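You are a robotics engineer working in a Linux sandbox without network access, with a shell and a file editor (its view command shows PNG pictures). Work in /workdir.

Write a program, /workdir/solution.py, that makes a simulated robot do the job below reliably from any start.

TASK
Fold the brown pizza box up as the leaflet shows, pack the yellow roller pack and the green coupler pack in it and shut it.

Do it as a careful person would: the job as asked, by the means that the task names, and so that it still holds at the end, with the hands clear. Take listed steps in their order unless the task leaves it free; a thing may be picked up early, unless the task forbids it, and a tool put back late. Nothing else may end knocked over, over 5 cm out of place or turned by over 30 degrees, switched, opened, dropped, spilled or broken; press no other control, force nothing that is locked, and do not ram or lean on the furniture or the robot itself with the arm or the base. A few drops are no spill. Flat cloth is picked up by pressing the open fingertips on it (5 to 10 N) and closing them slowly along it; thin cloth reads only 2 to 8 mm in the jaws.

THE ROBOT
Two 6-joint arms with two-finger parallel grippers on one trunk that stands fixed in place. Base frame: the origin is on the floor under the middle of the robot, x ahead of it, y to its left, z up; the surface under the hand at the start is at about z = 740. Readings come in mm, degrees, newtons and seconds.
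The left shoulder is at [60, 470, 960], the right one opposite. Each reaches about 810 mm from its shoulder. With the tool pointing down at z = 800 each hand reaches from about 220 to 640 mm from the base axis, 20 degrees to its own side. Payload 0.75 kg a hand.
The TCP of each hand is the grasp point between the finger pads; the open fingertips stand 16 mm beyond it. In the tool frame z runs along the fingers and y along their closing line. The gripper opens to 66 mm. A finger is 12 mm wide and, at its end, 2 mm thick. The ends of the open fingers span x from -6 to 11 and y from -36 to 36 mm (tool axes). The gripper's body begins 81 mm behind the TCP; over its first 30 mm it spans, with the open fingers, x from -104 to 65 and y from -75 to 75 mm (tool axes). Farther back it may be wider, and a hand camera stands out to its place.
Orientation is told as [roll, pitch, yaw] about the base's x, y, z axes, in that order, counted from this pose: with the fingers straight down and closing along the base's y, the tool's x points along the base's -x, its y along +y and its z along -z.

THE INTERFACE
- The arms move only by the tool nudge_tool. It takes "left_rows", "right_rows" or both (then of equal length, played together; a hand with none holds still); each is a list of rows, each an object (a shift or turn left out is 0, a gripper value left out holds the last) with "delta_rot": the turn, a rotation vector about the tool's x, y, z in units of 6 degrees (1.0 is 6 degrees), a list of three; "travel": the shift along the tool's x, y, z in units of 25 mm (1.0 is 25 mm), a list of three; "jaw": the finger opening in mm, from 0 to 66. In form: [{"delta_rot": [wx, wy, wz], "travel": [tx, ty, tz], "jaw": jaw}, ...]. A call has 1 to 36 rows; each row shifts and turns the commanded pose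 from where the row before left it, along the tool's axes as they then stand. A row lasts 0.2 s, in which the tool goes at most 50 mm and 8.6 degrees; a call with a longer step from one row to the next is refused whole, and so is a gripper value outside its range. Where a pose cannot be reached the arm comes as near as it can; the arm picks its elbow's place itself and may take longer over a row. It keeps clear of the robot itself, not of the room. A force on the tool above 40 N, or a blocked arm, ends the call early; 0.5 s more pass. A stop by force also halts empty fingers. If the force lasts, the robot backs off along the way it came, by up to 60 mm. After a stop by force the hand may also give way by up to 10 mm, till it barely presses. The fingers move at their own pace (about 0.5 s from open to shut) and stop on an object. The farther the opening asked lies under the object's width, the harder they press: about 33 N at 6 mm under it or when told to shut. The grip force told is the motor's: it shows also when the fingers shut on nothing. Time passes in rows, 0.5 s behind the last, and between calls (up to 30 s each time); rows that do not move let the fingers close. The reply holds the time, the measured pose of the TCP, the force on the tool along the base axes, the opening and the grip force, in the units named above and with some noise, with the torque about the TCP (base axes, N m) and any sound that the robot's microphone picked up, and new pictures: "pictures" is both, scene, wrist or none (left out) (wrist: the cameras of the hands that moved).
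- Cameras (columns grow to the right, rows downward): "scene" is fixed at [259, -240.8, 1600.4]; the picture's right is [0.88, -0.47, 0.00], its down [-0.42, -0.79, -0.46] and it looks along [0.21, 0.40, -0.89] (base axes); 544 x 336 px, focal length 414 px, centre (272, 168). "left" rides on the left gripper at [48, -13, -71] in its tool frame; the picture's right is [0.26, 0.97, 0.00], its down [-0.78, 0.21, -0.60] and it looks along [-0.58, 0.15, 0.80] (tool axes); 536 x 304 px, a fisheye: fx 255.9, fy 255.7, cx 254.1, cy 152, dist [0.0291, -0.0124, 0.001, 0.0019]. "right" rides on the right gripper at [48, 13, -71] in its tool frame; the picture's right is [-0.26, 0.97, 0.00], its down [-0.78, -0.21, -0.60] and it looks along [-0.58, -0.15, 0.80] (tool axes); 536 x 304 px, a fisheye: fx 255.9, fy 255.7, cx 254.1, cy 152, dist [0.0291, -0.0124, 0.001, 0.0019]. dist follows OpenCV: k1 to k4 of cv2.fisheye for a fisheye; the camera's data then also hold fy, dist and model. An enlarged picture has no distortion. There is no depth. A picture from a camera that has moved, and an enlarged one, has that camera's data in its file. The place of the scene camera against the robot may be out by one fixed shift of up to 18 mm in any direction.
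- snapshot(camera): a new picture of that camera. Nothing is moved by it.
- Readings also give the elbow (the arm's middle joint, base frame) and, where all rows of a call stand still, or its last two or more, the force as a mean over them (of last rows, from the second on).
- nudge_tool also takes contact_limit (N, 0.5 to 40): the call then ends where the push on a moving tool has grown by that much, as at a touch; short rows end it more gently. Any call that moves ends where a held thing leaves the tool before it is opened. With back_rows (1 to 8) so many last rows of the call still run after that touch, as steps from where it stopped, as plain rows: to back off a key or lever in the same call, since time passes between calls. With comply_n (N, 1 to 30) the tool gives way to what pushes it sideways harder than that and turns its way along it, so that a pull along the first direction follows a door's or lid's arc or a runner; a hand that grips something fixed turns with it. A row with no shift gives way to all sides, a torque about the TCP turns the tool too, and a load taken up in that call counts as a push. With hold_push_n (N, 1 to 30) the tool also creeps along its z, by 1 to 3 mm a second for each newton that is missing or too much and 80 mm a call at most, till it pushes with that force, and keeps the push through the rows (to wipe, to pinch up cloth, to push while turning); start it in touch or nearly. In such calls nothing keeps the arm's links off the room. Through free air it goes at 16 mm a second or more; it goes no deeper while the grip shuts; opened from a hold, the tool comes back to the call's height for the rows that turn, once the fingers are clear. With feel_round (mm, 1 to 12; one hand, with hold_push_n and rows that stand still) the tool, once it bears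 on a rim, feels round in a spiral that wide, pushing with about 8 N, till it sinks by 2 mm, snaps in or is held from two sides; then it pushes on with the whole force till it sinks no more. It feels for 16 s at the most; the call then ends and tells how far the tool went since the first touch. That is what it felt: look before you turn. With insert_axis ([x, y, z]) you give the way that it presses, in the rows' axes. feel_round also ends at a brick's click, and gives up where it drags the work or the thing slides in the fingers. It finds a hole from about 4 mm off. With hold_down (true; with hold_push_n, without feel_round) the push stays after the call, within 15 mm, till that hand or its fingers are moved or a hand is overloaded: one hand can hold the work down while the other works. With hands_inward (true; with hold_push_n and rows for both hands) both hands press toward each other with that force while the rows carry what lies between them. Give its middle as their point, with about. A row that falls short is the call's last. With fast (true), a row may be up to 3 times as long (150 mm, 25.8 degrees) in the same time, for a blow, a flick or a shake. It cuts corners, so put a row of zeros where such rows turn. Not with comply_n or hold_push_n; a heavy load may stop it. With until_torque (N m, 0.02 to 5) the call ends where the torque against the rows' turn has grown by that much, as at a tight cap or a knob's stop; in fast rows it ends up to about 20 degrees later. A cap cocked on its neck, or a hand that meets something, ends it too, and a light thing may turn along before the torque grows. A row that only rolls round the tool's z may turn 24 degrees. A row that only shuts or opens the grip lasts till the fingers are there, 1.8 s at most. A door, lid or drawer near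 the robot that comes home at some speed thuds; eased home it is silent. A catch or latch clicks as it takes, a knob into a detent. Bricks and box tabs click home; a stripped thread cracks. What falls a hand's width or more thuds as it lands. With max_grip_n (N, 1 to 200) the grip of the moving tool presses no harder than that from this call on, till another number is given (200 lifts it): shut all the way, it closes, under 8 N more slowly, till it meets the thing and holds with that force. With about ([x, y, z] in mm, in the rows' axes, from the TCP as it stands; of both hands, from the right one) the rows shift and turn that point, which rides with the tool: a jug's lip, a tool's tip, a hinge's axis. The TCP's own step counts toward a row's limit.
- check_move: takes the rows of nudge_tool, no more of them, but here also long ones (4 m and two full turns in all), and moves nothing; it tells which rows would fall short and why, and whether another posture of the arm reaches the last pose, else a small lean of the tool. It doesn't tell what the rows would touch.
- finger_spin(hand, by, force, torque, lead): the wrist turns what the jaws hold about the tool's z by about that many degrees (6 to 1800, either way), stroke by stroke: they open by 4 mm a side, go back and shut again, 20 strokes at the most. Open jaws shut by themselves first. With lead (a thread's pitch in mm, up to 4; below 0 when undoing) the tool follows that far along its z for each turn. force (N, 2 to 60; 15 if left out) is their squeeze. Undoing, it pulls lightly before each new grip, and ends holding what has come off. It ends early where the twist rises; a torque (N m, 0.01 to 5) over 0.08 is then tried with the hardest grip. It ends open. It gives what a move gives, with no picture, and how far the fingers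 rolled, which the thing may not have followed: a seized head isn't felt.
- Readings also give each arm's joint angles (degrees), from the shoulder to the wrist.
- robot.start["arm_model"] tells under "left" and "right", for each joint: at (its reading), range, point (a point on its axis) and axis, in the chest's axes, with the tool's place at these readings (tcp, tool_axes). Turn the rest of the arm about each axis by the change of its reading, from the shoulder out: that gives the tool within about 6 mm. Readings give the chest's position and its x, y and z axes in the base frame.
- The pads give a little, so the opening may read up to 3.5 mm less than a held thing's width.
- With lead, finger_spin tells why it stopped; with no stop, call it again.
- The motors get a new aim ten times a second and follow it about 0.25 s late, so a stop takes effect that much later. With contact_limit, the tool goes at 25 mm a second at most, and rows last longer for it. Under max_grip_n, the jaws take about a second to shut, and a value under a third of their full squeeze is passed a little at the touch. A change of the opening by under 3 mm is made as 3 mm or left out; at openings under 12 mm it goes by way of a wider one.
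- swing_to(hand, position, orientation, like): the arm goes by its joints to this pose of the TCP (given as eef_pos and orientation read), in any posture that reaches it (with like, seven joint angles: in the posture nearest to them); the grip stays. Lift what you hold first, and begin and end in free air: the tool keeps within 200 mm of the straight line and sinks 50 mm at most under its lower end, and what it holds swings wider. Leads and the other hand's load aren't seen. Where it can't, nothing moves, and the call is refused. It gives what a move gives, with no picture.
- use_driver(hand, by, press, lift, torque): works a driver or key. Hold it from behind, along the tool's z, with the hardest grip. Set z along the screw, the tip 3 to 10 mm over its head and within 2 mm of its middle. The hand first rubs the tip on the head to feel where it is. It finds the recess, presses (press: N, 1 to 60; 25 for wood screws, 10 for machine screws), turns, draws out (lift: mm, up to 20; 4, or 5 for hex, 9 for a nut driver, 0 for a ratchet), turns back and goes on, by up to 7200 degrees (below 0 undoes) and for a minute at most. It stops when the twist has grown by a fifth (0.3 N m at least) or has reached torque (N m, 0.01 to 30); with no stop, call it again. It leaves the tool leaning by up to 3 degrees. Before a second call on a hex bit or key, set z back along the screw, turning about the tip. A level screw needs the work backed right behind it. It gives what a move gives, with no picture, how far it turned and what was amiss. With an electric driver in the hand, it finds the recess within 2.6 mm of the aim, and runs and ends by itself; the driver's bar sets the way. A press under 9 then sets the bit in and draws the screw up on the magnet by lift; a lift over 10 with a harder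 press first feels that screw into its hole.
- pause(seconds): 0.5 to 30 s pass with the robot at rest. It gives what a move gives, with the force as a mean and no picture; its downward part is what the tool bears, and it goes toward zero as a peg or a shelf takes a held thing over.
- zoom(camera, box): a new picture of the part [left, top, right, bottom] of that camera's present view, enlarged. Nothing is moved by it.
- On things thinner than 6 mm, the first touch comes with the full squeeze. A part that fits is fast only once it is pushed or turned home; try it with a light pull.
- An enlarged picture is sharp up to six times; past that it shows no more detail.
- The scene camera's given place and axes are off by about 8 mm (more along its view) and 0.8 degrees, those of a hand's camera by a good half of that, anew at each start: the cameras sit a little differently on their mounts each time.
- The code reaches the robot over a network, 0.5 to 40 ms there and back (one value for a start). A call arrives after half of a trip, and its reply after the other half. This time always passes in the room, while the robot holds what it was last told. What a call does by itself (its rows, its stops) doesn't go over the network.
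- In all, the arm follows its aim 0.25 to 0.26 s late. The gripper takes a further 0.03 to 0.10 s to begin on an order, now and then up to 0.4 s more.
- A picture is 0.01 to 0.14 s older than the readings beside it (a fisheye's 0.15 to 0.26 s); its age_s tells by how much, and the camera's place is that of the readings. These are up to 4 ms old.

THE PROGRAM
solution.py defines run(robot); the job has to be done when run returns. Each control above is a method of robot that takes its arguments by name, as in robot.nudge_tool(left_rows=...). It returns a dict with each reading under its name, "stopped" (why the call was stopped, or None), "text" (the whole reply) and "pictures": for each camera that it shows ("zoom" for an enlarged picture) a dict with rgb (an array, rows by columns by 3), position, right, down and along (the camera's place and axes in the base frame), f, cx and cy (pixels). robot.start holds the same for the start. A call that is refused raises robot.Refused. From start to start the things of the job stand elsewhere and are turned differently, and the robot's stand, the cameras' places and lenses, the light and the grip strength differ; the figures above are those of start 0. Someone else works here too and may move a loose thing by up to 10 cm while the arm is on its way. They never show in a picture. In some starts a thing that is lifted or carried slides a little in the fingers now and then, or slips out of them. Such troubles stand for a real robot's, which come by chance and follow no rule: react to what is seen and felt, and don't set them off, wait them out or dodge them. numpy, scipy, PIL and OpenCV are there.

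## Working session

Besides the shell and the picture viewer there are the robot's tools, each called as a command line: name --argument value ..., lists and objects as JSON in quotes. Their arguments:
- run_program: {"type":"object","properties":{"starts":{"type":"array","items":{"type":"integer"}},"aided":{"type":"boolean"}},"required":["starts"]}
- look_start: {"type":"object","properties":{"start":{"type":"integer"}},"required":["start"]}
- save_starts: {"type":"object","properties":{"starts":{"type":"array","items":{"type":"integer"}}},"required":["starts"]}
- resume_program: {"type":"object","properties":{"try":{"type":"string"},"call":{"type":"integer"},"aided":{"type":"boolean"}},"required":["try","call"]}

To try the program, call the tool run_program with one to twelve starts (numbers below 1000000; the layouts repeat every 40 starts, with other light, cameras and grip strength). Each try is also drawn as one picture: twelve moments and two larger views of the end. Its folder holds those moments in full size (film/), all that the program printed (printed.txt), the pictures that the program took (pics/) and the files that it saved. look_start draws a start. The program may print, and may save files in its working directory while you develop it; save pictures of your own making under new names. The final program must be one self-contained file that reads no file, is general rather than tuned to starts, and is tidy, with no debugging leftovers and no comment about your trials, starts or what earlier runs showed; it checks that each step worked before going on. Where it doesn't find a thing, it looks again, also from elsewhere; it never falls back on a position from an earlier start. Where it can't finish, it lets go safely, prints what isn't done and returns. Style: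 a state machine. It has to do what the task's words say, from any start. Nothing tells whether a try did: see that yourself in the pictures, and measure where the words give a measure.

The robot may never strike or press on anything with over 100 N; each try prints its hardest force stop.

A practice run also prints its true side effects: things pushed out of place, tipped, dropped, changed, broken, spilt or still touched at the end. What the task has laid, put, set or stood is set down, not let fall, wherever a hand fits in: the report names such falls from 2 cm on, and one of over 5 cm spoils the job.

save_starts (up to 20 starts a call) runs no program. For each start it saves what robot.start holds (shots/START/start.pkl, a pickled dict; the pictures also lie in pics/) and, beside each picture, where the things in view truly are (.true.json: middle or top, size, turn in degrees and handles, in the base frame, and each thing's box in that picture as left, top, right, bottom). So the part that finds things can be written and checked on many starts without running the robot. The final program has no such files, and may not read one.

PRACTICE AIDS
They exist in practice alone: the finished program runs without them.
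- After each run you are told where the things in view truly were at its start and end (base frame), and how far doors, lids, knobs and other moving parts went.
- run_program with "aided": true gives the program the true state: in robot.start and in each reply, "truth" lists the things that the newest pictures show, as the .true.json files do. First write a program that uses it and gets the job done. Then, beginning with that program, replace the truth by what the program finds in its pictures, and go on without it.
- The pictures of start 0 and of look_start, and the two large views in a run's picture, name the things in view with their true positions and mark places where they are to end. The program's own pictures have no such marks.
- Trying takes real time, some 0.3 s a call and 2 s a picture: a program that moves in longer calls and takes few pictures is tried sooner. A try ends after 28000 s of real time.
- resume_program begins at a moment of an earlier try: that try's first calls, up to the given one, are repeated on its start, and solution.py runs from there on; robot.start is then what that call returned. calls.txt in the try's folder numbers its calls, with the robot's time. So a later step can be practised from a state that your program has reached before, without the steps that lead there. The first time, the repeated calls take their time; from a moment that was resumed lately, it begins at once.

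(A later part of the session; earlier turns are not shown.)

run_program --starts '[124,125,126,127,128,129,130,131,132,133,134,135]'

```text
start 124: the program ran to its end; ended at 2129 s after 1257 calls; force stops 0; side effects: none; picture: runs/113_start124/film.png
truly, at the start (base frame, mm): brown pizza box middle [381.0, 75.0, 742.0], turned -17.0 degrees; yellow roller pack middle [384.0, -288.0, 757.0], turned -78.0 degrees; brown pizza box inside top [381.0, 77.0, 743.0], turned -17.0 degrees; green coupler pack middle [492.0, -265.0, 757.0], turned -78.0 degrees; small plywood board middle [438.0, -277.0, 744.0], turned -78.0 degrees; brown pizza box inner wall middle [332.0, -85.0, 742.0], turned to 0.0 degrees (shut 90.0, open 0.0); cross coupler middle [545.0, -435.0, 753.0], turned -45.0 degrees; brown pizza box wall top middle [340.0, -57.0, 742.0], turned to 0.0 degrees (shut 90.0, open 0.0); brown pizza box left side middle [268.0, 110.0, 742.0], turned to 0.0 degrees (shut 90.0, open 0.0); brown pizza box right front ear middle [462.0, -62.0, 742.0], turned to -0.0 degrees (shut 90.0, open 0.0); brown pizza box left front ear middle [237.0, 7.0, 741.0], turned to 0.0 degrees (shut 90.0, open 0.0); brown pizza box front wall middle [349.0, -28.0, 742.0], turned to 0.0 degrees (shut 90.0, open 0.0); brown pizza box left back ear middle [299.0, 213.0, 742.0], turned to -0.0 degrees (shut 90.0, open 0.0); brown pizza box back wall middle [412.0, 179.0, 742.0], turned to 0.2 degrees (shut 90.0, open 0.0); nylon spacer middle [640.0, -430.0, 758.0], turned -90.0 degrees; teal gear motor middle [545.0, -536.0, 758.0], turned -90.0 degrees
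truly, at the end (base frame, mm): brown pizza box middle [389.0, 12.0, 741.0], turned 0.0 degrees; yellow roller pack middle [358.0, 19.0, 751.0], turned -90.0 degrees; brown pizza box inside top [389.0, 13.0, 743.0], turned 0.0 degrees; green coupler pack middle [420.0, 20.0, 751.0], turned -90.0 degrees; small plywood board middle [436.0, -277.0, 744.0], turned -78.0 degrees; brown pizza box wall top middle [389.0, -67.0, 795.0], turned to 89.6 degrees (shut 90.0, open 0.0); brown pizza box front wall middle [389.0, -70.0, 768.0], turned to 89.5 degrees (shut 90.0, open 0.0); brown pizza box inner wall middle [389.0, -63.0, 768.0], turned to 89.6 degrees (shut 90.0, open 0.0); brown pizza box lid flap middle [389.0, -58.0, 766.0], turned to 85.1 degrees (shut 90.0, open 0.0); cross coupler middle [545.0, -435.0, 753.0], turned -45.0 degrees; brown pizza box lid middle [389.0, 19.0, 791.0], turned to 94.7 degrees (shut 90.0, open 0.0); brown pizza box left side middle [297.0, 11.0, 768.0], turned to 89.7 degrees (shut 90.0, open 0.0); brown pizza box left lid wing middle [303.0, 16.0, 771.0], turned to 92.5 degrees (shut 90.0, open 0.0); brown pizza box right side middle [480.0, 12.0, 768.0], turned to 90.0 degrees (shut 90.0, open 0.0); brown pizza box right lid wing middle [475.0, 17.0, 771.0], turned to 91.5 degrees (shut 90.0, open 0.0); teal gear motor middle [545.0, -536.0, 758.0], turned -90.0 degrees
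truly, parts that move: brown pizza box inner wall turns from 90 (shut) to 0 (open) degrees: 0 at the start, 0 to 108.9 on the way, 89.6 at the end; brown pizza box wall top turns from 90 (shut) to 0 (open) degrees: 0 at the start, 0 to 97.3 on the way, 89.6 at the end; brown pizza box left side turns from 90 (shut) to 0 (open) degrees: 0 at the start, 0 to 149.5 on the way, 89.7 at the end; brown pizza box right front ear turns from 90 (shut) to 0 (open) degrees: -0 at the start, -74.4 to 142 on the way, 89.6 at the end; brown pizza box left front ear turns from 90 (shut) to 0 (open) degrees: 0 at the start, -38.6 to 145.6 on the way, 89.6 at the end; brown pizza box front wall turns from 90 (shut) to 0 (open) degrees: 0 at the start, 0 to 90.7 on the way, 89.5 at the end; brown pizza box left back ear turns from 90 (shut) to 0 (open) degrees: -0 at the start, -38.5 to 156.5 on the way, 89.5 at the end; brown pizza box back wall turns from 90 (shut) to 0 (open) degrees: 0.2 at the start, -1.5 to 90.5 on the way, 87.8 at the end
While folding the lid's wings and flap: the jaws missed the flap
The box is folded, packed and shut.

start 125: the program ran to its end; ended at 1581 s after 920 calls; force stops 0; side effects: none; picture: runs/113_start125/film.png
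truly, at the start (base frame, mm): brown pizza box middle [459.0, 211.0, 741.0], turned -2.0 degrees; yellow roller pack middle [334.0, -112.0, 757.0], turned -86.0 degrees; brown pizza box inside top [459.0, 213.0, 743.0], turned -2.0 degrees; green coupler pack middle [444.0, -105.0, 757.0], turned -86.0 degrees; brown pizza box back wall middle [462.0, 319.0, 741.0], turned to -0.0 degrees (shut 90.0, open 0.0); brown pizza box left back ear middle [344.0, 322.0, 741.0], turned to 0.0 degrees (shut 90.0, open 0.0); small plywood board middle [389.0, -109.0, 744.0], turned -86.0 degrees; brown pizza box left side middle [341.0, 214.0, 741.0], turned to 0.0 degrees (shut 90.0, open 0.0); brown pizza box lid middle [465.0, 422.0, 741.0], turned to 0.0 degrees (shut 90.0, open 0.0); brown pizza box right back ear middle [580.0, 315.0, 741.0], turned to 0.0 degrees (shut 90.0, open 0.0); brown pizza box left lid wing middle [357.0, 429.0, 741.0], turned to 0.0 degrees (shut 90.0, open 0.0); brown pizza box right side middle [577.0, 208.0, 741.0], turned to 0.0 degrees (shut 90.0, open 0.0); brown pizza box front wall middle [456.0, 103.0, 741.0], turned to -0.0 degrees (shut 90.0, open 0.0); brown pizza box left front ear middle [338.0, 107.0, 741.0], turned to -0.0 degrees (shut 90.0, open 0.0); brown pizza box inner wall middle [454.0, 44.0, 741.0], turned to -0.0 degrees (shut 90.0, open 0.0); brown pizza box wall top middle [455.0, 73.0, 741.0], turned to -0.0 degrees (shut 90.0, open 0.0)
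truly, at the end (base frame, mm): brown pizza box middle [384.0, 79.0, 741.0], turned -1.0 degrees; small plywood board middle [389.0, -109.0, 744.0], turned -86.0 degrees; cross coupler middle [595.0, -285.0, 753.0], turned -45.0 degrees; brown pizza box wall top middle [384.0, 0.0, 795.0], turned to 88.8 degrees (shut 90.0, open 0.0); brown pizza box front wall middle [384.0, -3.0, 768.0], turned to 89.5 degrees (shut 90.0, open 0.0); teal gear motor middle [595.0, -386.0, 758.0], turned -90.0 degrees; brown pizza box lid flap middle [384.0, 9.0, 766.0], turned to 85.1 degrees (shut 90.0, open 0.0); nylon spacer middle [690.0, -280.0, 758.0], turned -90.0 degrees; nylon spacer middle [690.0, -310.0, 758.0], turned -90.0 degrees; brass thumb nut middle [690.0, -340.0, 754.0], turned -90.0 degrees; brown pizza box lid middle [385.0, 86.0, 791.0], turned to 94.7 degrees (shut 90.0, open 0.0); pin rack middle [690.0, -325.0, 747.0], turned -90.0 degrees; brown pizza box left side middle [293.0, 80.0, 768.0], turned to 89.7 degrees (shut 90.0, open 0.0); brown pizza box left lid wing middle [299.0, 84.0, 771.0], turned to 93.8 degrees (shut 90.0, open 0.0); brown pizza box right side middle [476.0, 78.0, 768.0], turned to 89.9 degrees (shut 90.0, open 0.0); brown pizza box right lid wing middle [471.0, 83.0, 771.0], turned to 90.2 degrees (shut 90.0, open 0.0)
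truly, parts that move: brown pizza box back wall turns from 90 (shut) to 0 (open) degrees: -0 at the start, -0.8 to 90.5 on the way, 87.8 at the end; brown pizza box left back ear turns from 90 (shut) to 0 (open) degrees: 0 at the start, -34.8 to 159.3 on the way, 89.6 at the end; brown pizza box left side turns from 90 (shut) to 0 (open) degrees: 0 at the start, 0 to 148.6 on the way, 89.7 at the end; brown pizza box lid turns from 90 (shut) to 0 (open) degrees: 0 at the start, 0 to 94.7 on the way, 94.7 at the end; brown pizza box right back ear turns from 90 (shut) to 0 (open) degrees: 0 at the start, -74 to 154.2 on the way, 89.5 at the end; brown pizza box left lid wing turns from 90 (shut) to 0 (open) degrees: 0 at the start, 0 to 162.1 on the way, 93.8 at the end; brown pizza box right side turns from 90 (shut) to 0 (open) degrees: 0 at the start, 0 to 159.7 on the way, 89.9 at the end; brown pizza box front wall turns from 90 (shut) to 0 (open) degrees: -0 at the start, -0.2 to 91.1 on the way, 89.5 at the end
The box is folded, packed and shut.

start 126: the program ran to its end; ended at 1451 s after 838 calls; force stops 0; side effects: none; picture: runs/113_start126/film.png
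truly, at the start (base frame, mm): brown pizza box middle [380.0, 126.0, 741.0], turned -5.0 degrees; yellow roller pack middle [556.0, -203.0, 757.0], turned 99.0 degrees; brown pizza box inside top [381.0, 128.0, 743.0], turned -5.0 degrees; green coupler pack middle [447.0, -221.0, 757.0], turned 99.0 degrees; brown pizza box inner wall middle [366.0, -41.0, 741.0], turned to -0.0 degrees (shut 90.0, open 0.0); small plywood board middle [502.0, -212.0, 744.0], turned 99.0 degrees; brown pizza box wall top middle [369.0, -11.0, 741.0], turned to -0.0 degrees (shut 90.0, open 0.0); brown pizza box front wall middle [371.0, 19.0, 741.0], turned to -0.0 degrees (shut 90.0, open 0.0); brown pizza box right front ear middle [489.0, 9.0, 741.0], turned to -0.0 degrees (shut 90.0, open 0.0); brown pizza box left side middle [263.0, 136.0, 741.0], turned to -0.0 degrees (shut 90.0, open 0.0); brown pizza box left front ear middle [254.0, 29.0, 741.0], turned to -0.0 degrees (shut 90.0, open 0.0); brown pizza box back wall middle [390.0, 234.0, 741.0], turned to -0.0 degrees (shut 90.0, open 0.0); brown pizza box left back ear middle [272.0, 244.0, 741.0], turned to 0.0 degrees (shut 90.0, open 0.0); brown pizza box right side middle [498.0, 117.0, 741.0], turned to 0.0 degrees (shut 90.0, open 0.0); brown pizza box right back ear middle [507.0, 224.0, 741.0], turned to 0.0 degrees (shut 90.0, open 0.0); brown pizza box lid middle [398.0, 337.0, 741.0], turned to 0.0 degrees (shut 90.0, open 0.0)
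truly, at the end (base frame, mm): brown pizza box middle [377.0, 5.0, 741.0], turned 1.0 degrees; yellow roller pack middle [344.0, 11.0, 751.0], turned 91.0 degrees; brown pizza box inside top [377.0, 7.0, 743.0], turned 1.0 degrees; green coupler pack middle [408.0, 14.0, 751.0], turned 90.0 degrees; brown pizza box wall top middle [379.0, -73.0, 795.0], turned to 89.3 degrees (shut 90.0, open 0.0); small plywood board middle [501.0, -212.0, 744.0], turned 99.0 degrees; brown pizza box front wall middle [379.0, -77.0, 768.0], turned to 89.5 degrees (shut 90.0, open 0.0); brown pizza box inner wall middle [379.0, -70.0, 768.0], turned to 89.9 degrees (shut 90.0, open 0.0); brown pizza box lid flap middle [379.0, -65.0, 768.0], turned to 85.9 degrees (shut 90.0, open 0.0); brown pizza box lid middle [377.0, 12.0, 792.0], turned to 93.9 degrees (shut 90.0, open 0.0); cross coupler middle [595.0, -385.0, 753.0], turned -45.0 degrees; brown pizza box left lid wing middle [292.0, 8.0, 772.0], turned to 94.3 degrees (shut 90.0, open 0.0); brown pizza box left side middle [286.0, 3.0, 768.0], turned to 89.5 degrees (shut 90.0, open 0.0); brown pizza box right lid wing middle [464.0, 11.0, 772.0], turned to 90.8 degrees (shut 90.0, open 0.0); brown pizza box right side middle [469.0, 7.0, 768.0], turned to 90.0 degrees (shut 90.0, open 0.0); teal gear motor middle [595.0, -486.0, 758.0], turned -90.0 degrees
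truly, parts that move: brown pizza box inner wall turns from 90 (shut) to 0 (open) degrees: -0 at the start, -0 to 109.5 on the way, 89.9 at the end; brown pizza box wall top turns from 90 (shut) to 0 (open) degrees: -0 at the start, -0.2 to 97.3 on the way, 89.3 at the end; brown pizza box front wall turns from 90 (shut) to 0 (open) degrees: -0 at the start, -1.7 to 90.6 on the way, 89.5 at the end; brown pizza box right front ear turns from 90 (shut) to 0 (open) degrees: -0 at the start, -74.2 to 148.3 on the way, 89.6 at the end; brown pizza box left side turns from 90 (shut) to 0 (open) degrees: -0 at the start, -0 to 150.4 on the way, 89.5 at the end; brown pizza box left front ear turns from 90 (shut) to 0 (open) degrees: -0 at the start, -42.6 to 147.5 on the way, 89.6 at the end; brown pizza box back wall turns from 90 (shut) to 0 (open) degrees: -0 at the start, -1.4 to 90.5 on the way, 87.7 at the end; brown pizza box left back ear turns from 90 (shut) to 0 (open) degrees: 0 at the start, -42.5 to 158.1 on the way, 89.5 at the end
The box is folded, packed and shut.

start 127: the program ran to its end; ended at 1623 s after 898 calls; force stops 0; side effects: none; picture: runs/113_start127/film.png
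truly, at the start (base frame, mm): brown pizza box middle [351.0, 43.0, 741.0], turned 4.0 degrees; yellow roller pack middle [298.0, -282.0, 757.0], turned -107.0 degrees; brown pizza box inside top [351.0, 45.0, 743.0], turned 4.0 degrees; green coupler pack middle [403.0, -314.0, 757.0], turned -107.0 degrees; small plywood board middle [350.0, -298.0, 744.0], turned -107.0 degrees; brown pizza box left side middle [233.0, 35.0, 741.0], turned to 0.0 degrees (shut 90.0, open 0.0); brown pizza box inner wall middle [363.0, -124.0, 741.0], turned to -0.0 degrees (shut 90.0, open 0.0); brown pizza box left front ear middle [241.0, -73.0, 741.0], turned to -0.0 degrees (shut 90.0, open 0.0); brown pizza box front wall middle [359.0, -65.0, 741.0], turned to -0.0 degrees (shut 90.0, open 0.0); brown pizza box left back ear middle [225.0, 142.0, 741.0], turned to 0.0 degrees (shut 90.0, open 0.0); brown pizza box back wall middle [343.0, 151.0, 741.0], turned to -0.0 degrees (shut 90.0, open 0.0); brown pizza box wall top middle [361.0, -94.0, 741.0], turned to -0.0 degrees (shut 90.0, open 0.0); brown pizza box right side middle [469.0, 52.0, 741.0], turned to 0.0 degrees (shut 90.0, open 0.0); cross coupler middle [495.0, -485.0, 753.0], turned -45.0 degrees; brown pizza box right front ear middle [477.0, -55.0, 741.0], turned to -0.0 degrees (shut 90.0, open 0.0); brown pizza box right back ear middle [461.0, 159.0, 741.0], turned to 0.0 degrees (shut 90.0, open 0.0)
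truly, at the end (base frame, mm): brown pizza box middle [316.0, 43.0, 741.0], turned 0.0 degrees; small plywood board middle [351.0, -298.0, 744.0], turned -107.0 degrees; brown pizza box wall top middle [315.0, -36.0, 795.0], turned to 89.1 degrees (shut 90.0, open 0.0); brown pizza box front wall middle [315.0, -39.0, 768.0], turned to 89.5 degrees (shut 90.0, open 0.0); brown pizza box lid flap middle [315.0, -28.0, 766.0], turned to 85.1 degrees (shut 90.0, open 0.0); box leaflet middle [609.0, -36.0, 873.0], turned -93.0 degrees; brown pizza box lid middle [316.0, 50.0, 791.0], turned to 94.7 degrees (shut 90.0, open 0.0); brown pizza box right side middle [407.0, 42.0, 768.0], turned to 90.0 degrees (shut 90.0, open 0.0); brown pizza box right lid wing middle [403.0, 46.0, 771.0], turned to 90.1 degrees (shut 90.0, open 0.0); brown pizza box left side middle [224.0, 43.0, 768.0], turned to 90.0 degrees (shut 90.0, open 0.0); brown pizza box left lid wing middle [230.0, 48.0, 771.0], turned to 93.0 degrees (shut 90.0, open 0.0); teal gear motor middle [495.0, -586.0, 758.0], turned -90.0 degrees; pin rack middle [590.0, -525.0, 747.0], turned -90.0 degrees; brass thumb nut middle [590.0, -540.0, 754.0], turned -90.0 degrees; roller post middle [665.0, -458.0, 760.0], turned -90.0 degrees
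truly, parts that move: brown pizza box left side turns from 90 (shut) to 0 (open) degrees: 0 at the start, 0 to 156.2 on the way, 90 at the end; brown pizza box inner wall turns from 90 (shut) to 0 (open) degrees: -0 at the start, -0 to 109.5 on the way, 90.1 at the end; brown pizza box left front ear turns from 90 (shut) to 0 (open) degrees: -0 at the start, -62.8 to 147.5 on the way, 89.6 at the end; brown pizza box front wall turns from 90 (shut) to 0 (open) degrees: -0 at the start, -0 to 90.6 on the way, 89.5 at the end; brown pizza box left back ear turns from 90 (shut) to 0 (open) degrees: 0 at the start, -62.7 to 159 on the way, 89.5 at the end; brown pizza box back wall turns from 90 (shut) to 0 (open) degrees: -0 at the start, -0.9 to 90.5 on the way, 87.8 at the end; brown pizza box wall top turns from 90 (shut) to 0 (open) degrees: -0 at the start, -0 to 97.3 on the way, 89.1 at the end; brown pizza box right side turns from 90 (shut) to 0 (open) degrees: 0 at the start, 0 to 159.4 on the way, 90 at the end
The box is folded, packed and shut.

start 128: the program ran to its end; ended at 1455 s after 854 calls; force stops 0; side effects: none; picture: runs/113_start128/film.png
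truly, at the start (base frame, mm): brown pizza box middle [350.0, 140.0, 741.0], turned 10.0 degrees; yellow roller pack middle [349.0, -165.0, 757.0], turned -82.0 degrees; brown pizza box inside top [350.0, 141.0, 743.0], turned 10.0 degrees; green coupler pack middle [458.0, -150.0, 757.0], turned -82.0 degrees; brown pizza box left side middle [234.0, 120.0, 741.0], turned to -0.0 degrees (shut 90.0, open 0.0); brown pizza box back wall middle [332.0, 246.0, 741.0], turned to -0.0 degrees (shut 90.0, open 0.0); brown pizza box front wall middle [368.0, 33.0, 741.0], turned to -0.0 degrees (shut 90.0, open 0.0); brown pizza box right side middle [467.0, 159.0, 741.0], turned to 0.0 degrees (shut 90.0, open 0.0); brown pizza box left back ear middle [216.0, 226.0, 741.0], turned to 0.0 degrees (shut 90.0, open 0.0); brown pizza box wall top middle [373.0, 3.0, 741.0], turned to -0.0 degrees (shut 90.0, open 0.0); brown pizza box left front ear middle [252.0, 14.0, 741.0], turned to -0.0 degrees (shut 90.0, open 0.0); brown pizza box right back ear middle [449.0, 265.0, 741.0], turned to 0.0 degrees (shut 90.0, open 0.0); brown pizza box inner wall middle [378.0, -26.0, 741.0], turned to -0.0 degrees (shut 90.0, open 0.0); brown pizza box right front ear middle [485.0, 53.0, 741.0], turned to -0.0 degrees (shut 90.0, open 0.0); small plywood board middle [403.0, -158.0, 744.0], turned -82.0 degrees; brown pizza box lid middle [315.0, 348.0, 741.0], turned to 0.0 degrees (shut 90.0, open 0.0)
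truly, at the end (base frame, mm): brown pizza box middle [340.0, 41.0, 741.0], turned -1.0 degrees; yellow roller pack middle [309.0, 50.0, 751.0], turned -91.0 degrees; brown pizza box inside top [340.0, 43.0, 743.0], turned -1.0 degrees; green coupler pack middle [374.0, 59.0, 751.0], turned -92.0 degrees; small plywood board middle [403.0, -158.0, 744.0], turned -82.0 degrees; brown pizza box wall top middle [339.0, -37.0, 795.0], turned to 89.9 degrees (shut 90.0, open 0.0); cross coupler middle [545.0, -335.0, 753.0], turned -45.0 degrees; brown pizza box front wall middle [339.0, -40.0, 768.0], turned to 89.5 degrees (shut 90.0, open 0.0); brown pizza box inner wall middle [339.0, -33.0, 768.0], turned to 89.3 degrees (shut 90.0, open 0.0); brown pizza box lid flap middle [339.0, -29.0, 766.0], turned to 85.1 degrees (shut 90.0, open 0.0); teal gear motor middle [545.0, -436.0, 758.0], turned -90.0 degrees; brown pizza box back wall middle [341.0, 124.0, 768.0], turned to 87.8 degrees (shut 90.0, open 0.0); brown pizza box right back ear middle [403.0, 119.0, 768.0], turned to 89.5 degrees (shut 90.0, open 0.0); brown pizza box left back ear middle [279.0, 121.0, 768.0], turned to 89.5 degrees (shut 90.0, open 0.0); nylon spacer middle [640.0, -330.0, 758.0], turned -90.0 degrees; brown pizza box lid middle [340.0, 48.0, 791.0], turned to 94.7 degrees (shut 90.0, open 0.0)
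truly, parts that move: brown pizza box left side turns from 90 (shut) to 0 (open) degrees: -0 at the start, -0 to 149.8 on the way, 89.7 at the end; brown pizza box back wall turns from 90 (shut) to 0 (open) degrees: -0 at the start, -1.4 to 90.5 on the way, 87.8 at the end; brown pizza box front wall turns from 90 (shut) to 0 (open) degrees: -0 at the start, -0.2 to 90.6 on the way, 89.5 at the end; brown pizza box right side turns from 90 (shut) to 0 (open) degrees: 0 at the start, 0 to 159 on the way, 89.9 at the end; brown pizza box left back ear turns from 90 (shut) to 0 (open) degrees: 0 at the start, -39.3 to 159.1 on the way, 89.5 at the end; brown pizza box wall top turns from 90 (shut) to 0 (open) degrees: -0 at the start, -0 to 97.2 on the way, 89.9 at the end; brown pizza box left front ear turns from 90 (shut) to 0 (open) degrees: -0 at the start, -39.4 to 147.5 on the way, 89.6 at the end; brown pizza box right back ear turns from 90 (shut) to 0 (open) degrees: 0 at the start, -71.7 to 153.7 on the way, 89.5 at the end
The box is folded, packed and shut.

start 129: the program ran to its end; ended at 1490 s after 859 calls; force stops 0; side effects: none; picture: runs/113_start129/film.png
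truly, at the start (base frame, mm): brown pizza box middle [339.0, 105.0, 741.0], turned 18.0 degrees; yellow roller pack middle [308.0, -193.0, 757.0], turned -106.0 degrees; brown pizza box inside top [338.0, 106.0, 743.0], turned 18.0 degrees; green coupler pack middle [413.0, -224.0, 757.0], turned -106.0 degrees; brown pizza box front wall middle [372.0, 2.0, 741.0], turned to -0.0 degrees (shut 90.0, open 0.0); small plywood board middle [360.0, -208.0, 744.0], turned -106.0 degrees; brown pizza box wall top middle [381.0, -27.0, 741.0], turned to -0.0 degrees (shut 90.0, open 0.0); brown pizza box left side middle [226.0, 69.0, 741.0], turned to 0.0 degrees (shut 90.0, open 0.0); brown pizza box inner wall middle [390.0, -55.0, 741.0], turned to -0.0 degrees (shut 90.0, open 0.0); brown pizza box left front ear middle [259.0, -34.0, 741.0], turned to -0.0 degrees (shut 90.0, open 0.0); brown pizza box right side middle [451.0, 141.0, 741.0], turned to 0.0 degrees (shut 90.0, open 0.0); brown pizza box right front ear middle [484.0, 38.0, 741.0], turned to -0.0 degrees (shut 90.0, open 0.0); brown pizza box back wall middle [306.0, 208.0, 741.0], turned to -0.0 degrees (shut 90.0, open 0.0); cross coupler middle [495.0, -385.0, 753.0], turned -45.0 degrees; brown pizza box left back ear middle [193.0, 171.0, 741.0], turned to 0.0 degrees (shut 90.0, open 0.0); brown pizza box right back ear middle [418.0, 243.0, 741.0], turned to 0.0 degrees (shut 90.0, open 0.0)
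truly, at the end (base frame, mm): brown pizza box middle [311.0, 45.0, 741.0], turned 0.0 degrees; small plywood board middle [360.0, -209.0, 744.0], turned -106.0 degrees; cross coupler middle [495.0, -385.0, 753.0], turned -45.0 degrees; brown pizza box wall top middle [311.0, -34.0, 794.0], turned to 90.6 degrees (shut 90.0, open 0.0); brown pizza box front wall middle [311.0, -37.0, 768.0], turned to 89.5 degrees (shut 90.0, open 0.0); brown pizza box lid flap middle [311.0, -26.0, 766.0], turned to 85.1 degrees (shut 90.0, open 0.0); nylon spacer middle [590.0, -380.0, 758.0], turned -90.0 degrees; teal gear motor middle [495.0, -486.0, 758.0], turned -90.0 degrees; pin rack middle [590.0, -425.0, 747.0], turned -90.0 degrees; box leaflet middle [624.0, -41.0, 873.0], turned -86.0 degrees; brown pizza box lid middle [311.0, 52.0, 791.0], turned to 94.7 degrees (shut 90.0, open 0.0); brown pizza box right side middle [403.0, 44.0, 768.0], turned to 89.7 degrees (shut 90.0, open 0.0); brown pizza box right lid wing middle [398.0, 49.0, 771.0], turned to 91.4 degrees (shut 90.0, open 0.0); roller post middle [665.0, -358.0, 760.0], turned -90.0 degrees; brown pizza box left lid wing middle [226.0, 49.0, 771.0], turned to 94.6 degrees (shut 90.0, open 0.0); brown pizza box left side middle [220.0, 45.0, 768.0], turned to 89.7 degrees (shut 90.0, open 0.0)
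truly, parts that move: brown pizza box front wall turns from 90 (shut) to 0 (open) degrees: -0 at the start, -0 to 90.6 on the way, 89.5 at the end; brown pizza box wall top turns from 90 (shut) to 0 (open) degrees: -0 at the start, -0 to 97.2 on the way, 90.6 at the end; brown pizza box left side turns from 90 (shut) to 0 (open) degrees: 0 at the start, 0 to 153.4 on the way, 89.7 at the end; brown pizza box inner wall turns from 90 (shut) to 0 (open) degrees: -0 at the start, -0 to 110 on the way, 88.6 at the end; brown pizza box left front ear turns from 90 (shut) to 0 (open) degrees: -0 at the start, -53.2 to 147.4 on the way, 89.6 at the end; brown pizza box right side turns from 90 (shut) to 0 (open) degrees: 0 at the start, 0 to 158.1 on the way, 89.7 at the end; brown pizza box right front ear turns from 90 (shut) to 0 (open) degrees: -0 at the start, -66.6 to 148.3 on the way, 89.6 at the end; brown pizza box back wall turns from 90 (shut) to 0 (open) degrees: -0 at the start, -0.5 to 90.5 on the way, 87.8 at the end
The box is folded, packed and shut.

start 130: the program ran to its end; ended at 2015 s after 1170 calls; force stops 0; side effects: none; picture: runs/113_start130/film.png
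truly, at the start (base frame, mm): brown pizza box middle [393.0, 93.0, 742.0], turned -14.0 degrees; yellow roller pack middle [382.0, -276.0, 757.0], turned -85.0 degrees; brown pizza box inside top [393.0, 95.0, 743.0], turned -14.0 degrees; green coupler pack middle [491.0, -266.0, 757.0], turned -85.0 degrees; brown pizza box left side middle [278.0, 122.0, 742.0], turned to 0.0 degrees (shut 90.0, open 0.0); brown pizza box front wall middle [367.0, -12.0, 742.0], turned to -0.0 degrees (shut 90.0, open 0.0); brown pizza box left front ear middle [252.0, 17.0, 742.0], turned to 0.0 degrees (shut 90.0, open 0.0); brown pizza box back wall middle [419.0, 198.0, 742.0], turned to 0.1 degrees (shut 90.0, open 0.0); brown pizza box left back ear middle [304.0, 226.0, 742.0], turned to -0.0 degrees (shut 90.0, open 0.0); brown pizza box wall top middle [359.0, -41.0, 742.0], turned to 0.0 degrees (shut 90.0, open 0.0); brown pizza box inner wall middle [352.0, -70.0, 742.0], turned to 0.0 degrees (shut 90.0, open 0.0); brown pizza box right side middle [507.0, 65.0, 742.0], turned to -0.0 degrees (shut 90.0, open 0.0); brown pizza box right front ear middle [481.0, -40.0, 742.0], turned to -0.0 degrees (shut 90.0, open 0.0); brown pizza box right back ear middle [533.0, 169.0, 742.0], turned to -0.0 degrees (shut 90.0, open 0.0); brown pizza box lid middle [444.0, 298.0, 742.0], turned to 0.0 degrees (shut 90.0, open 0.0); brown pizza box left lid wing middle [340.0, 327.0, 742.0], turned to -0.0 degrees (shut 90.0, open 0.0)
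truly, at the end (base frame, mm): brown pizza box middle [363.0, 22.0, 741.0], turned -1.0 degrees; small plywood board middle [437.0, -271.0, 744.0], turned -85.0 degrees; brown pizza box wall top middle [362.0, -56.0, 795.0], turned to 88.8 degrees (shut 90.0, open 0.0); brown pizza box front wall middle [362.0, -60.0, 768.0], turned to 89.5 degrees (shut 90.0, open 0.0); brown pizza box inner wall middle [362.0, -52.0, 769.0], turned to 90.5 degrees (shut 90.0, open 0.0); brown pizza box lid flap middle [362.0, -48.0, 766.0], turned to 85.1 degrees (shut 90.0, open 0.0); cross coupler middle [545.0, -435.0, 753.0], turned -45.0 degrees; brown pizza box lid middle [363.0, 29.0, 791.0], turned to 94.7 degrees (shut 90.0, open 0.0); brown pizza box left side middle [272.0, 23.0, 768.0], turned to 90.0 degrees (shut 90.0, open 0.0); brown pizza box right side middle [454.0, 22.0, 768.0], turned to 90.0 degrees (shut 90.0, open 0.0); brown pizza box left lid wing middle [277.0, 28.0, 771.0], turned to 93.1 degrees (shut 90.0, open 0.0); brown pizza box right lid wing middle [451.0, 26.0, 771.0], turned to 88.5 degrees (shut 90.0, open 0.0); teal gear motor middle [545.0, -536.0, 758.0], turned -90.0 degrees; pin rack middle [640.0, -475.0, 747.0], turned -90.0 degrees
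truly, parts that move: brown pizza box left side turns from 90 (shut) to 0 (open) degrees: 0 at the start, 0 to 159.6 on the way, 90 at the end; brown pizza box front wall turns from 90 (shut) to 0 (open) degrees: -0 at the start, -0.8 to 90.6 on the way, 89.5 at the end; brown pizza box left front ear turns from 90 (shut) to 0 (open) degrees: 0 at the start, -73.9 to 148.6 on the way, 89.6 at the end; brown pizza box back wall turns from 90 (shut) to 0 (open) degrees: 0.1 at the start, -0.4 to 90.5 on the way, 87.8 at the end; brown pizza box left back ear turns from 90 (shut) to 0 (open) degrees: -0 at the start, -73.9 to 156.5 on the way, 89.5 at the end; brown pizza box wall top turns from 90 (shut) to 0 (open) degrees: 0 at the start, -0.2 to 97.7 on the way, 88.8 at the end; brown pizza box inner wall turns from 90 (shut) to 0 (open) degrees: 0 at the start, 0 to 109.9 on the way, 90.5 at the end; brown pizza box right side turns from 90 (shut) to 0 (open) degrees: -0 at the start, -0 to 159.5 on the way, 90 at the end
The box is folded, packed and shut.

start 131: the program ran to its end; ended at 1484 s after 862 calls; force stops 0; side effects: none; picture: runs/113_start131/film.png
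truly, at the start (base frame, mm): brown pizza box middle [333.0, 76.0, 741.0], turned 7.0 degrees; yellow roller pack middle [467.0, -277.0, 757.0], turned 65.0 degrees; brown pizza box inside top [332.0, 78.0, 743.0], turned 7.0 degrees; green coupler pack middle [367.0, -231.0, 757.0], turned 65.0 degrees; brown pizza box left side middle [215.0, 61.0, 741.0], turned to -0.0 degrees (shut 90.0, open 0.0); brown pizza box back wall middle [318.0, 184.0, 741.0], turned to -0.0 degrees (shut 90.0, open 0.0); brown pizza box left back ear middle [202.0, 168.0, 741.0], turned to 0.0 degrees (shut 90.0, open 0.0); brown pizza box front wall middle [347.0, -31.0, 741.0], turned to -0.0 degrees (shut 90.0, open 0.0); brown pizza box inner wall middle [354.0, -90.0, 741.0], turned to -0.0 degrees (shut 90.0, open 0.0); brown pizza box left front ear middle [229.0, -46.0, 741.0], turned to -0.0 degrees (shut 90.0, open 0.0); small plywood board middle [417.0, -254.0, 744.0], turned 65.0 degrees; brown pizza box wall top middle [350.0, -61.0, 741.0], turned to -0.0 degrees (shut 90.0, open 0.0); brown pizza box right side middle [450.0, 92.0, 741.0], turned to -0.0 degrees (shut 90.0, open 0.0); brown pizza box right back ear middle [436.0, 198.0, 741.0], turned to 0.0 degrees (shut 90.0, open 0.0); brown pizza box lid middle [305.0, 286.0, 741.0], turned to 0.0 degrees (shut 90.0, open 0.0); brown pizza box left lid wing middle [198.0, 275.0, 741.0], turned to 0.0 degrees (shut 90.0, open 0.0)
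truly, at the end (base frame, mm): brown pizza box middle [320.0, 3.0, 741.0], turned -1.0 degrees; small plywood board middle [417.0, -254.0, 744.0], turned 65.0 degrees; brown pizza box wall top middle [319.0, -75.0, 795.0], turned to 89.7 degrees (shut 90.0, open 0.0); brown pizza box front wall middle [319.0, -78.0, 768.0], turned to 89.5 degrees (shut 90.0, open 0.0); brown pizza box lid flap middle [319.0, -67.0, 766.0], turned to 85.1 degrees (shut 90.0, open 0.0); cross coupler middle [545.0, -435.0, 753.0], turned -45.0 degrees; brown pizza box lid middle [320.0, 11.0, 791.0], turned to 94.7 degrees (shut 90.0, open 0.0); brown pizza box right side middle [412.0, 2.0, 768.0], turned to 89.9 degrees (shut 90.0, open 0.0); brown pizza box right lid wing middle [408.0, 7.0, 771.0], turned to 88.1 degrees (shut 90.0, open 0.0); brown pizza box left lid wing middle [234.0, 9.0, 771.0], turned to 93.3 degrees (shut 90.0, open 0.0); brown pizza box left side middle [229.0, 4.0, 768.0], turned to 89.7 degrees (shut 90.0, open 0.0); nylon spacer middle [640.0, -430.0, 758.0], turned -90.0 degrees; teal gear motor middle [545.0, -536.0, 758.0], turned -90.0 degrees; pin rack middle [640.0, -475.0, 747.0], turned -90.0 degrees; brown pizza box back wall middle [321.0, 86.0, 768.0], turned to 87.8 degrees (shut 90.0, open 0.0); box leaflet middle [693.0, -25.0, 873.0], turned -91.0 degrees
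truly, parts that move: brown pizza box left side turns from 90 (shut) to 0 (open) degrees: -0 at the start, -0 to 148 on the way, 89.7 at the end; brown pizza box back wall turns from 90 (shut) to 0 (open) degrees: -0 at the start, -5.8 to 90.5 on the way, 87.8 at the end; brown pizza box left back ear turns from 90 (shut) to 0 (open) degrees: 0 at the start, -31.6 to 160 on the way, 89.5 at the end; brown pizza box front wall turns from 90 (shut) to 0 (open) degrees: -0 at the start, -0 to 90.6 on the way, 89.5 at the end; brown pizza box inner wall turns from 90 (shut) to 0 (open) degrees: -0 at the start, -0 to 102 on the way, 89.5 at the end; brown pizza box left front ear turns from 90 (shut) to 0 (open) degrees: -0 at the start, -31.7 to 147.5 on the way, 89.6 at the end; brown pizza box wall top turns from 90 (shut) to 0 (open) degrees: -0 at the start, -0 to 97.2 on the way, 89.7 at the end; brown pizza box right side turns from 90 (shut) to 0 (open) degrees: -0 at the start, -0 to 157.7 on the way, 89.9 at the end
The box is folded, packed and shut.

start 132: the program ran to its end; ended at 1451 s after 819 calls; force stops 0; side effects: none; picture: runs/113_start132/film.png
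truly, at the start (base frame, mm): brown pizza box middle [462.0, -4.0, 741.0], turned -2.0 degrees; yellow roller pack middle [428.0, -255.0, 757.0], turned -96.0 degrees; brown pizza box inside top [462.0, -2.0, 743.0], turned -2.0 degrees; green coupler pack middle [538.0, -267.0, 757.0], turned -96.0 degrees; brown pizza box left back ear middle [348.0, 108.0, 741.0], turned to 0.0 degrees (shut 90.0, open 0.0); brown pizza box left side middle [344.0, 0.0, 741.0], turned to 0.0 degrees (shut 90.0, open 0.0); small plywood board middle [483.0, -261.0, 744.0], turned -96.0 degrees; brown pizza box back wall middle [466.0, 105.0, 741.0], turned to -0.0 degrees (shut 90.0, open 0.0); brown pizza box left lid wing middle [362.0, 214.0, 741.0], turned to 0.0 degrees (shut 90.0, open 0.0); brown pizza box inner wall middle [457.0, -171.0, 741.0], turned to -0.0 degrees (shut 90.0, open 0.0); brown pizza box left front ear middle [341.0, -107.0, 741.0], turned to -0.0 degrees (shut 90.0, open 0.0); brown pizza box lid middle [469.0, 207.0, 741.0], turned to 0.0 degrees (shut 90.0, open 0.0); brown pizza box wall top middle [458.0, -142.0, 741.0], turned to -0.0 degrees (shut 90.0, open 0.0); brown pizza box front wall middle [459.0, -112.0, 741.0], turned to -0.0 degrees (shut 90.0, open 0.0); cross coupler middle [595.0, -485.0, 753.0], turned -45.0 degrees; brown pizza box right back ear middle [584.0, 100.0, 741.0], turned to 0.0 degrees (shut 90.0, open 0.0)
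truly, at the end (base frame, mm): brown pizza box middle [354.0, 27.0, 741.0], turned 0.0 degrees; small plywood board middle [482.0, -261.0, 744.0], turned -96.0 degrees; brown pizza box wall top middle [354.0, -52.0, 795.0], turned to 89.8 degrees (shut 90.0, open 0.0); brown pizza box front wall middle [354.0, -55.0, 768.0], turned to 89.5 degrees (shut 90.0, open 0.0); brown pizza box inner wall middle [354.0, -48.0, 768.0], turned to 89.4 degrees (shut 90.0, open 0.0); brown pizza box lid flap middle [354.0, -43.0, 766.0], turned to 85.3 degrees (shut 90.0, open 0.0); brown pizza box lid middle [354.0, 34.0, 791.0], turned to 94.5 degrees (shut 90.0, open 0.0); brown pizza box right side middle [445.0, 27.0, 768.0], turned to 89.9 degrees (shut 90.0, open 0.0); brown pizza box right lid wing middle [441.0, 31.0, 771.0], turned to 90.3 degrees (shut 90.0, open 0.0); brown pizza box left side middle [262.0, 27.0, 768.0], turned to 90.1 degrees (shut 90.0, open 0.0); brown pizza box left lid wing middle [268.0, 31.0, 771.0], turned to 93.1 degrees (shut 90.0, open 0.0); cross coupler middle [595.0, -485.0, 753.0], turned -45.0 degrees
truly, parts that move: brown pizza box left back ear turns from 90 (shut) to 0 (open) degrees: 0 at the start, -68.6 to 159.1 on the way, 89.5 at the end; brown pizza box left side turns from 90 (shut) to 0 (open) degrees: 0 at the start, 0 to 158 on the way, 90.1 at the end; brown pizza box back wall turns from 90 (shut) to 0 (open) degrees: -0 at the start, -1.4 to 90.5 on the way, 87.8 at the end; brown pizza box left lid wing turns from 90 (shut) to 0 (open) degrees: 0 at the start, 0 to 161.4 on the way, 93.1 at the end; brown pizza box inner wall turns from 90 (shut) to 0 (open) degrees: -0 at the start, -0 to 110.1 on the way, 89.4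 at the end; brown pizza box left front ear turns from 90 (shut) to 0 (open) degrees: -0 at the start, -68.7 to 147.3 on the way, 89.6 at the end; brown pizza box lid turns from 90 (shut) to 0 (open) degrees: 0 at the start, -0.4 to 94.5 on the way, 94.5 at the end; brown pizza box wall top turns from 90 (shut) to 0 (open) degrees: -0 at the start, -0.2 to 97.4 on the way, 89.8 at the end
The box is folded, packed and shut.

start 133: the program ran to its end; ended at 1441 s after 819 calls; force stops 0; side effects: none; picture: runs/113_start133/film.png
truly, at the start (base frame, mm): brown pizza box middle [352.0, 67.0, 741.0], turned 20.0 degrees; yellow roller pack middle [361.0, -277.0, 757.0], turned -87.0 degrees; brown pizza box inside top [352.0, 69.0, 743.0], turned 20.0 degrees; green coupler pack middle [471.0, -271.0, 757.0], turned -87.0 degrees; small plywood board middle [416.0, -274.0, 744.0], turned -87.0 degrees; brown pizza box inner wall middle [410.0, -90.0, 741.0], turned to -0.0 degrees (shut 90.0, open 0.0); brown pizza box back wall middle [315.0, 169.0, 741.0], turned to -0.0 degrees (shut 90.0, open 0.0); brown pizza box wall top middle [400.0, -62.0, 741.0], turned to -0.0 degrees (shut 90.0, open 0.0); brown pizza box left side middle [242.0, 27.0, 741.0], turned to -0.0 degrees (shut 90.0, open 0.0); brown pizza box left front ear middle [279.0, -74.0, 741.0], turned to -0.0 degrees (shut 90.0, open 0.0); brown pizza box front wall middle [390.0, -34.0, 741.0], turned to -0.0 degrees (shut 90.0, open 0.0); brown pizza box right side middle [463.0, 108.0, 741.0], turned to -0.0 degrees (shut 90.0, open 0.0); brown pizza box left back ear middle [204.0, 127.0, 741.0], turned to 0.0 degrees (shut 90.0, open 0.0); brown pizza box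 right back ear middle [426.0, 209.0, 741.0], turned to 0.0 degrees (shut 90.0, open 0.0); brown pizza box right front ear middle [500.0, 8.0, 741.0], turned to -0.0 degrees (shut 90.0, open 0.0); brown pizza box lid middle [279.0, 266.0, 741.0], turned to -0.0 degrees (shut 90.0, open 0.0)
truly, at the end (base frame, mm): brown pizza box middle [352.0, 26.0, 741.0], turned 0.0 degrees; small plywood board middle [416.0, -274.0, 744.0], turned -87.0 degrees; brown pizza box wall top middle [352.0, -53.0, 795.0], turned to 89.9 degrees (shut 90.0, open 0.0); brown pizza box front wall middle [352.0, -56.0, 768.0], turned to 89.5 degrees (shut 90.0, open 0.0); brown pizza box inner wall middle [352.0, -49.0, 768.0], turned to 89.3 degrees (shut 90.0, open 0.0); brown pizza box lid flap middle [352.0, -45.0, 766.0], turned to 85.1 degrees (shut 90.0, open 0.0); cross coupler middle [545.0, -435.0, 753.0], turned -45.0 degrees; brown pizza box lid middle [352.0, 33.0, 791.0], turned to 94.6 degrees (shut 90.0, open 0.0); brown pizza box right side middle [444.0, 25.0, 768.0], turned to 89.6 degrees (shut 90.0, open 0.0); brown pizza box right lid wing middle [440.0, 30.0, 771.0], turned to 88.1 degrees (shut 90.0, open 0.0); brown pizza box left side middle [261.0, 26.0, 768.0], turned to 89.6 degrees (shut 90.0, open 0.0); brown pizza box left lid wing middle [266.0, 30.0, 771.0], turned to 90.9 degrees (shut 90.0, open 0.0); teal gear motor middle [545.0, -536.0, 758.0], turned -90.0 degrees; box leaflet middle [706.0, -86.0, 873.0], turned -100.0 degrees; pin rack middle [640.0, -475.0, 747.0], turned -90.0 degrees
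truly, parts that move: brown pizza box inner wall turns from 90 (shut) to 0 (open) degrees: -0 at the start, -0 to 101.1 on the way, 89.3 at the end; brown pizza box back wall turns from 90 (shut) to 0 (open) degrees: -0 at the start, -1.1 to 90.5 on the way, 87.7 at the end; brown pizza box wall top turns from 90 (shut) to 0 (open) degrees: -0 at the start, -0 to 97.3 on the way, 89.9 at the end; brown pizza box left side turns from 90 (shut) to 0 (open) degrees: -0 at the start, -0 to 150 on the way, 89.6 at the end; brown pizza box left front ear turns from 90 (shut) to 0 (open) degrees: -0 at the start, -40.1 to 147.7 on the way, 89.6 at the end; brown pizza box front wall turns from 90 (shut) to 0 (open) degrees: -0 at the start, -0 to 90.7 on the way, 89.5 at the end; brown pizza box right side turns from 90 (shut) to 0 (open) degrees: -0 at the start, -0 to 152.6 on the way, 89.6 at the end; brown pizza box left back ear turns from 90 (shut) to 0 (open) degrees: 0 at the start, -40 to 159.6 on the way, 89.5 at the end
The box is folded, packed and shut.

start 134: the program ran to its end; ended at 1601 s after 912 calls; force stops 0; side effects: none; picture: runs/113_start134/film.png
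truly, at the start (base frame, mm): brown pizza box middle [393.0, 133.0, 741.0], turned 35.0 degrees; yellow roller pack middle [335.0, -184.0, 757.0], turned -66.0 degrees; brown pizza box inside top [392.0, 134.0, 743.0], turned 35.0 degrees; green coupler pack middle [436.0, -138.0, 757.0], turned -66.0 degrees; small plywood board middle [385.0, -161.0, 744.0], turned -66.0 degrees; brown pizza box left front ear middle [359.0, -23.0, 741.0], turned to -0.0 degrees (shut 90.0, open 0.0); brown pizza box left side middle [297.0, 65.0, 741.0], turned to 0.0 degrees (shut 90.0, open 0.0); brown pizza box inner wall middle [490.0, -4.0, 741.0], turned to -0.0 degrees (shut 90.0, open 0.0); brown pizza box wall top middle [473.0, 20.0, 741.0], turned to -0.0 degrees (shut 90.0, open 0.0); brown pizza box front wall middle [455.0, 44.0, 741.0], turned to -0.0 degrees (shut 90.0, open 0.0); brown pizza box left back ear middle [235.0, 153.0, 741.0], turned to 0.0 degrees (shut 90.0, open 0.0); brown pizza box back wall middle [331.0, 221.0, 741.0], turned to -0.0 degrees (shut 90.0, open 0.0); brown pizza box left lid wing middle [182.0, 247.0, 741.0], turned to 0.0 degrees (shut 90.0, open 0.0); brown pizza box lid middle [272.0, 306.0, 741.0], turned to -0.0 degrees (shut 90.0, open 0.0); cross coupler middle [545.0, -335.0, 753.0], turned -45.0 degrees; brown pizza box right front ear middle [552.0, 113.0, 741.0], turned to -0.0 degrees (shut 90.0, open 0.0)
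truly, at the end (base frame, mm): brown pizza box middle [313.0, 41.0, 741.0], turned -1.0 degrees; yellow roller pack middle [282.0, 50.0, 751.0], turned -92.0 degrees; brown pizza box inside top [313.0, 43.0, 743.0], turned -1.0 degrees; green coupler pack middle [343.0, 50.0, 751.0], turned -91.0 degrees; brown pizza box right back ear middle [376.0, 119.0, 768.0], turned to 89.5 degrees (shut 90.0, open 0.0); brown pizza box back wall middle [314.0, 124.0, 768.0], turned to 87.8 degrees (shut 90.0, open 0.0); brown pizza box lid middle [313.0, 48.0, 791.0], turned to 94.7 degrees (shut 90.0, open 0.0); small plywood board middle [385.0, -161.0, 744.0], turned -66.0 degrees; brown pizza box left back ear middle [252.0, 120.0, 768.0], turned to 89.5 degrees (shut 90.0, open 0.0); brown pizza box right lid wing middle [401.0, 45.0, 771.0], turned to 89.5 degrees (shut 90.0, open 0.0); brown pizza box right side middle [405.0, 40.0, 768.0], turned to 89.9 degrees (shut 90.0, open 0.0); cross coupler middle [545.0, -335.0, 753.0], turned -45.0 degrees; brown pizza box wall top middle [313.0, -38.0, 795.0], turned to 89.2 degrees (shut 90.0, open 0.0); brown pizza box left lid wing middle [228.0, 46.0, 771.0], turned to 94.1 degrees (shut 90.0, open 0.0); brown pizza box front wall middle [313.0, -41.0, 768.0], turned to 89.5 degrees (shut 90.0, open 0.0); brown pizza box left side middle [222.0, 42.0, 768.0], turned to 90.0 degrees (shut 90.0, open 0.0)
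truly, parts that move: brown pizza box left front ear turns from 90 (shut) to 0 (open) degrees: -0 at the start, -75.7 to 148.4 on the way, 89.6 at the end; brown pizza box left side turns from 90 (shut) to 0 (open) degrees: 0 at the start, 0 to 160.3 on the way, 90 at the end; brown pizza box inner wall turns from 90 (shut) to 0 (open) degrees: -0 at the start, -0 to 109.9 on the way, 90 at the end; brown pizza box wall top turns from 90 (shut) to 0 (open) degrees: -0 at the start, -0 to 97.2 on the way, 89.2 at the end; brown pizza box front wall turns from 90 (shut) to 0 (open) degrees: -0 at the start, -0 to 90.6 on the way, 89.5 at the end; brown pizza box left back ear turns from 90 (shut) to 0 (open) degrees: 0 at the start, -75.7 to 160.2 on the way, 89.5 at the end; brown pizza box back wall turns from 90 (shut) to 0 (open) degrees: -0 at the start, -1 to 90.5 on the way, 87.8 at the end; brown pizza box left lid wing turns from 90 (shut) to 0 (open) degrees: 0 at the start, 0 to 162.9 on the way, 94.1 at the end
The box is folded, packed and shut.

start 135: the program ran to its end; ended at 1576 s after 890 calls; force stops 0; side effects: none; picture: runs/113_start135/film.png
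truly, at the start (base frame, mm): brown pizza box middle [318.0, 13.0, 741.0], turned 17.0 degrees; yellow roller pack middle [309.0, -328.0, 757.0], turned -95.0 degrees; brown pizza box inside top [317.0, 15.0, 743.0], turned 17.0 degrees; green coupler pack middle [418.0, -337.0, 757.0], turned -95.0 degrees; small plywood board middle [363.0, -332.0, 744.0], turned -95.0 degrees; brown pizza box back wall middle [287.0, 117.0, 741.0], turned to -0.0 degrees (shut 90.0, open 0.0); brown pizza box left side middle [205.0, -21.0, 741.0], turned to 0.0 degrees (shut 90.0, open 0.0); brown pizza box left back ear middle [174.0, 82.0, 741.0], turned to 0.0 degrees (shut 90.0, open 0.0); cross coupler middle [495.0, -485.0, 753.0], turned -45.0 degrees; brown pizza box front wall middle [349.0, -91.0, 741.0], turned to -0.0 degrees (shut 90.0, open 0.0); brown pizza box right side middle [431.0, 47.0, 741.0], turned to 0.0 degrees (shut 90.0, open 0.0); brown pizza box right back ear middle [400.0, 150.0, 741.0], turned to 0.0 degrees (shut 90.0, open 0.0); brown pizza box left front ear middle [235.0, -124.0, 741.0], turned to -0.0 degrees (shut 90.0, open 0.0); brown pizza box wall top middle [357.0, -119.0, 741.0], turned to -0.0 degrees (shut 90.0, open 0.0); brown pizza box lid middle [257.0, 216.0, 741.0], turned to 0.0 degrees (shut 90.0, open 0.0); brown pizza box inner wall middle [366.0, -147.0, 741.0], turned to -0.0 degrees (shut 90.0, open 0.0)
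truly, at the end (base frame, mm): brown pizza box middle [345.0, 25.0, 741.0], turned -1.0 degrees; small plywood board middle [363.0, -332.0, 744.0], turned -95.0 degrees; brown pizza box wall top middle [344.0, -53.0, 795.0], turned to 89.4 degrees (shut 90.0, open 0.0); brown pizza box front wall middle [344.0, -57.0, 768.0], turned to 89.5 degrees (shut 90.0, open 0.0); brown pizza box lid flap middle [344.0, -45.0, 766.0], turned to 85.1 degrees (shut 90.0, open 0.0); brown pizza box lid middle [345.0, 32.0, 791.0], turned to 94.7 degrees (shut 90.0, open 0.0); brown pizza box right side middle [437.0, 24.0, 768.0], turned to 89.7 degrees (shut 90.0, open 0.0); brown pizza box right lid wing middle [432.0, 29.0, 771.0], turned to 89.7 degrees (shut 90.0, open 0.0); brown pizza box left side middle [253.0, 26.0, 768.0], turned to 89.7 degrees (shut 90.0, open 0.0); brown pizza box left lid wing middle [259.0, 31.0, 771.0], turned to 94.1 degrees (shut 90.0, open 0.0); box leaflet middle [633.0, -44.0, 873.0], turned -85.0 degrees; teal gear motor middle [495.0, -586.0, 758.0], turned -90.0 degrees
truly, parts that move: brown pizza box back wall turns from 90 (shut) to 0 (open) degrees: -0 at the start, -0.7 to 90.5 on the way, 87.8 at the end; brown pizza box left side turns from 90 (shut) to 0 (open) degrees: 0 at the start, 0 to 153.5 on the way, 89.7 at the end; brown pizza box left back ear turns from 90 (shut) to 0 (open) degrees: 0 at the start, -53.6 to 159.7 on the way, 89.5 at the end; brown pizza box front wall turns from 90 (shut) to 0 (open) degrees: -0 at the start, -0.1 to 90.6 on the way, 89.5 at the end; brown pizza box right side turns from 90 (shut) to 0 (open) degrees: 0 at the start, 0 to 151.5 on the way, 89.7 at the end; brown pizza box right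 back ear turns from 90 (shut) to 0 (open) degrees: 0 at the start, -45.1 to 155.7 on the way, 89.6 at the end; brown pizza box left front ear turns from 90 (shut) to 0 (open) degrees: -0 at the start, -53.7 to 147.3 on the way, 89.6 at the end; brown pizza box wall top turns from 90 (shut) to 0 (open) degrees: -0 at the start, -0 to 97.4 on the way, 89.4 at the end
While raising the side walls and their ears: left hand out of reach, approached as far as the arm can: row 3 (row 3: the arm would meet the robot's body; short by 6.0 mm and 0.0 degrees)
The box is folded, packed and shut.
```

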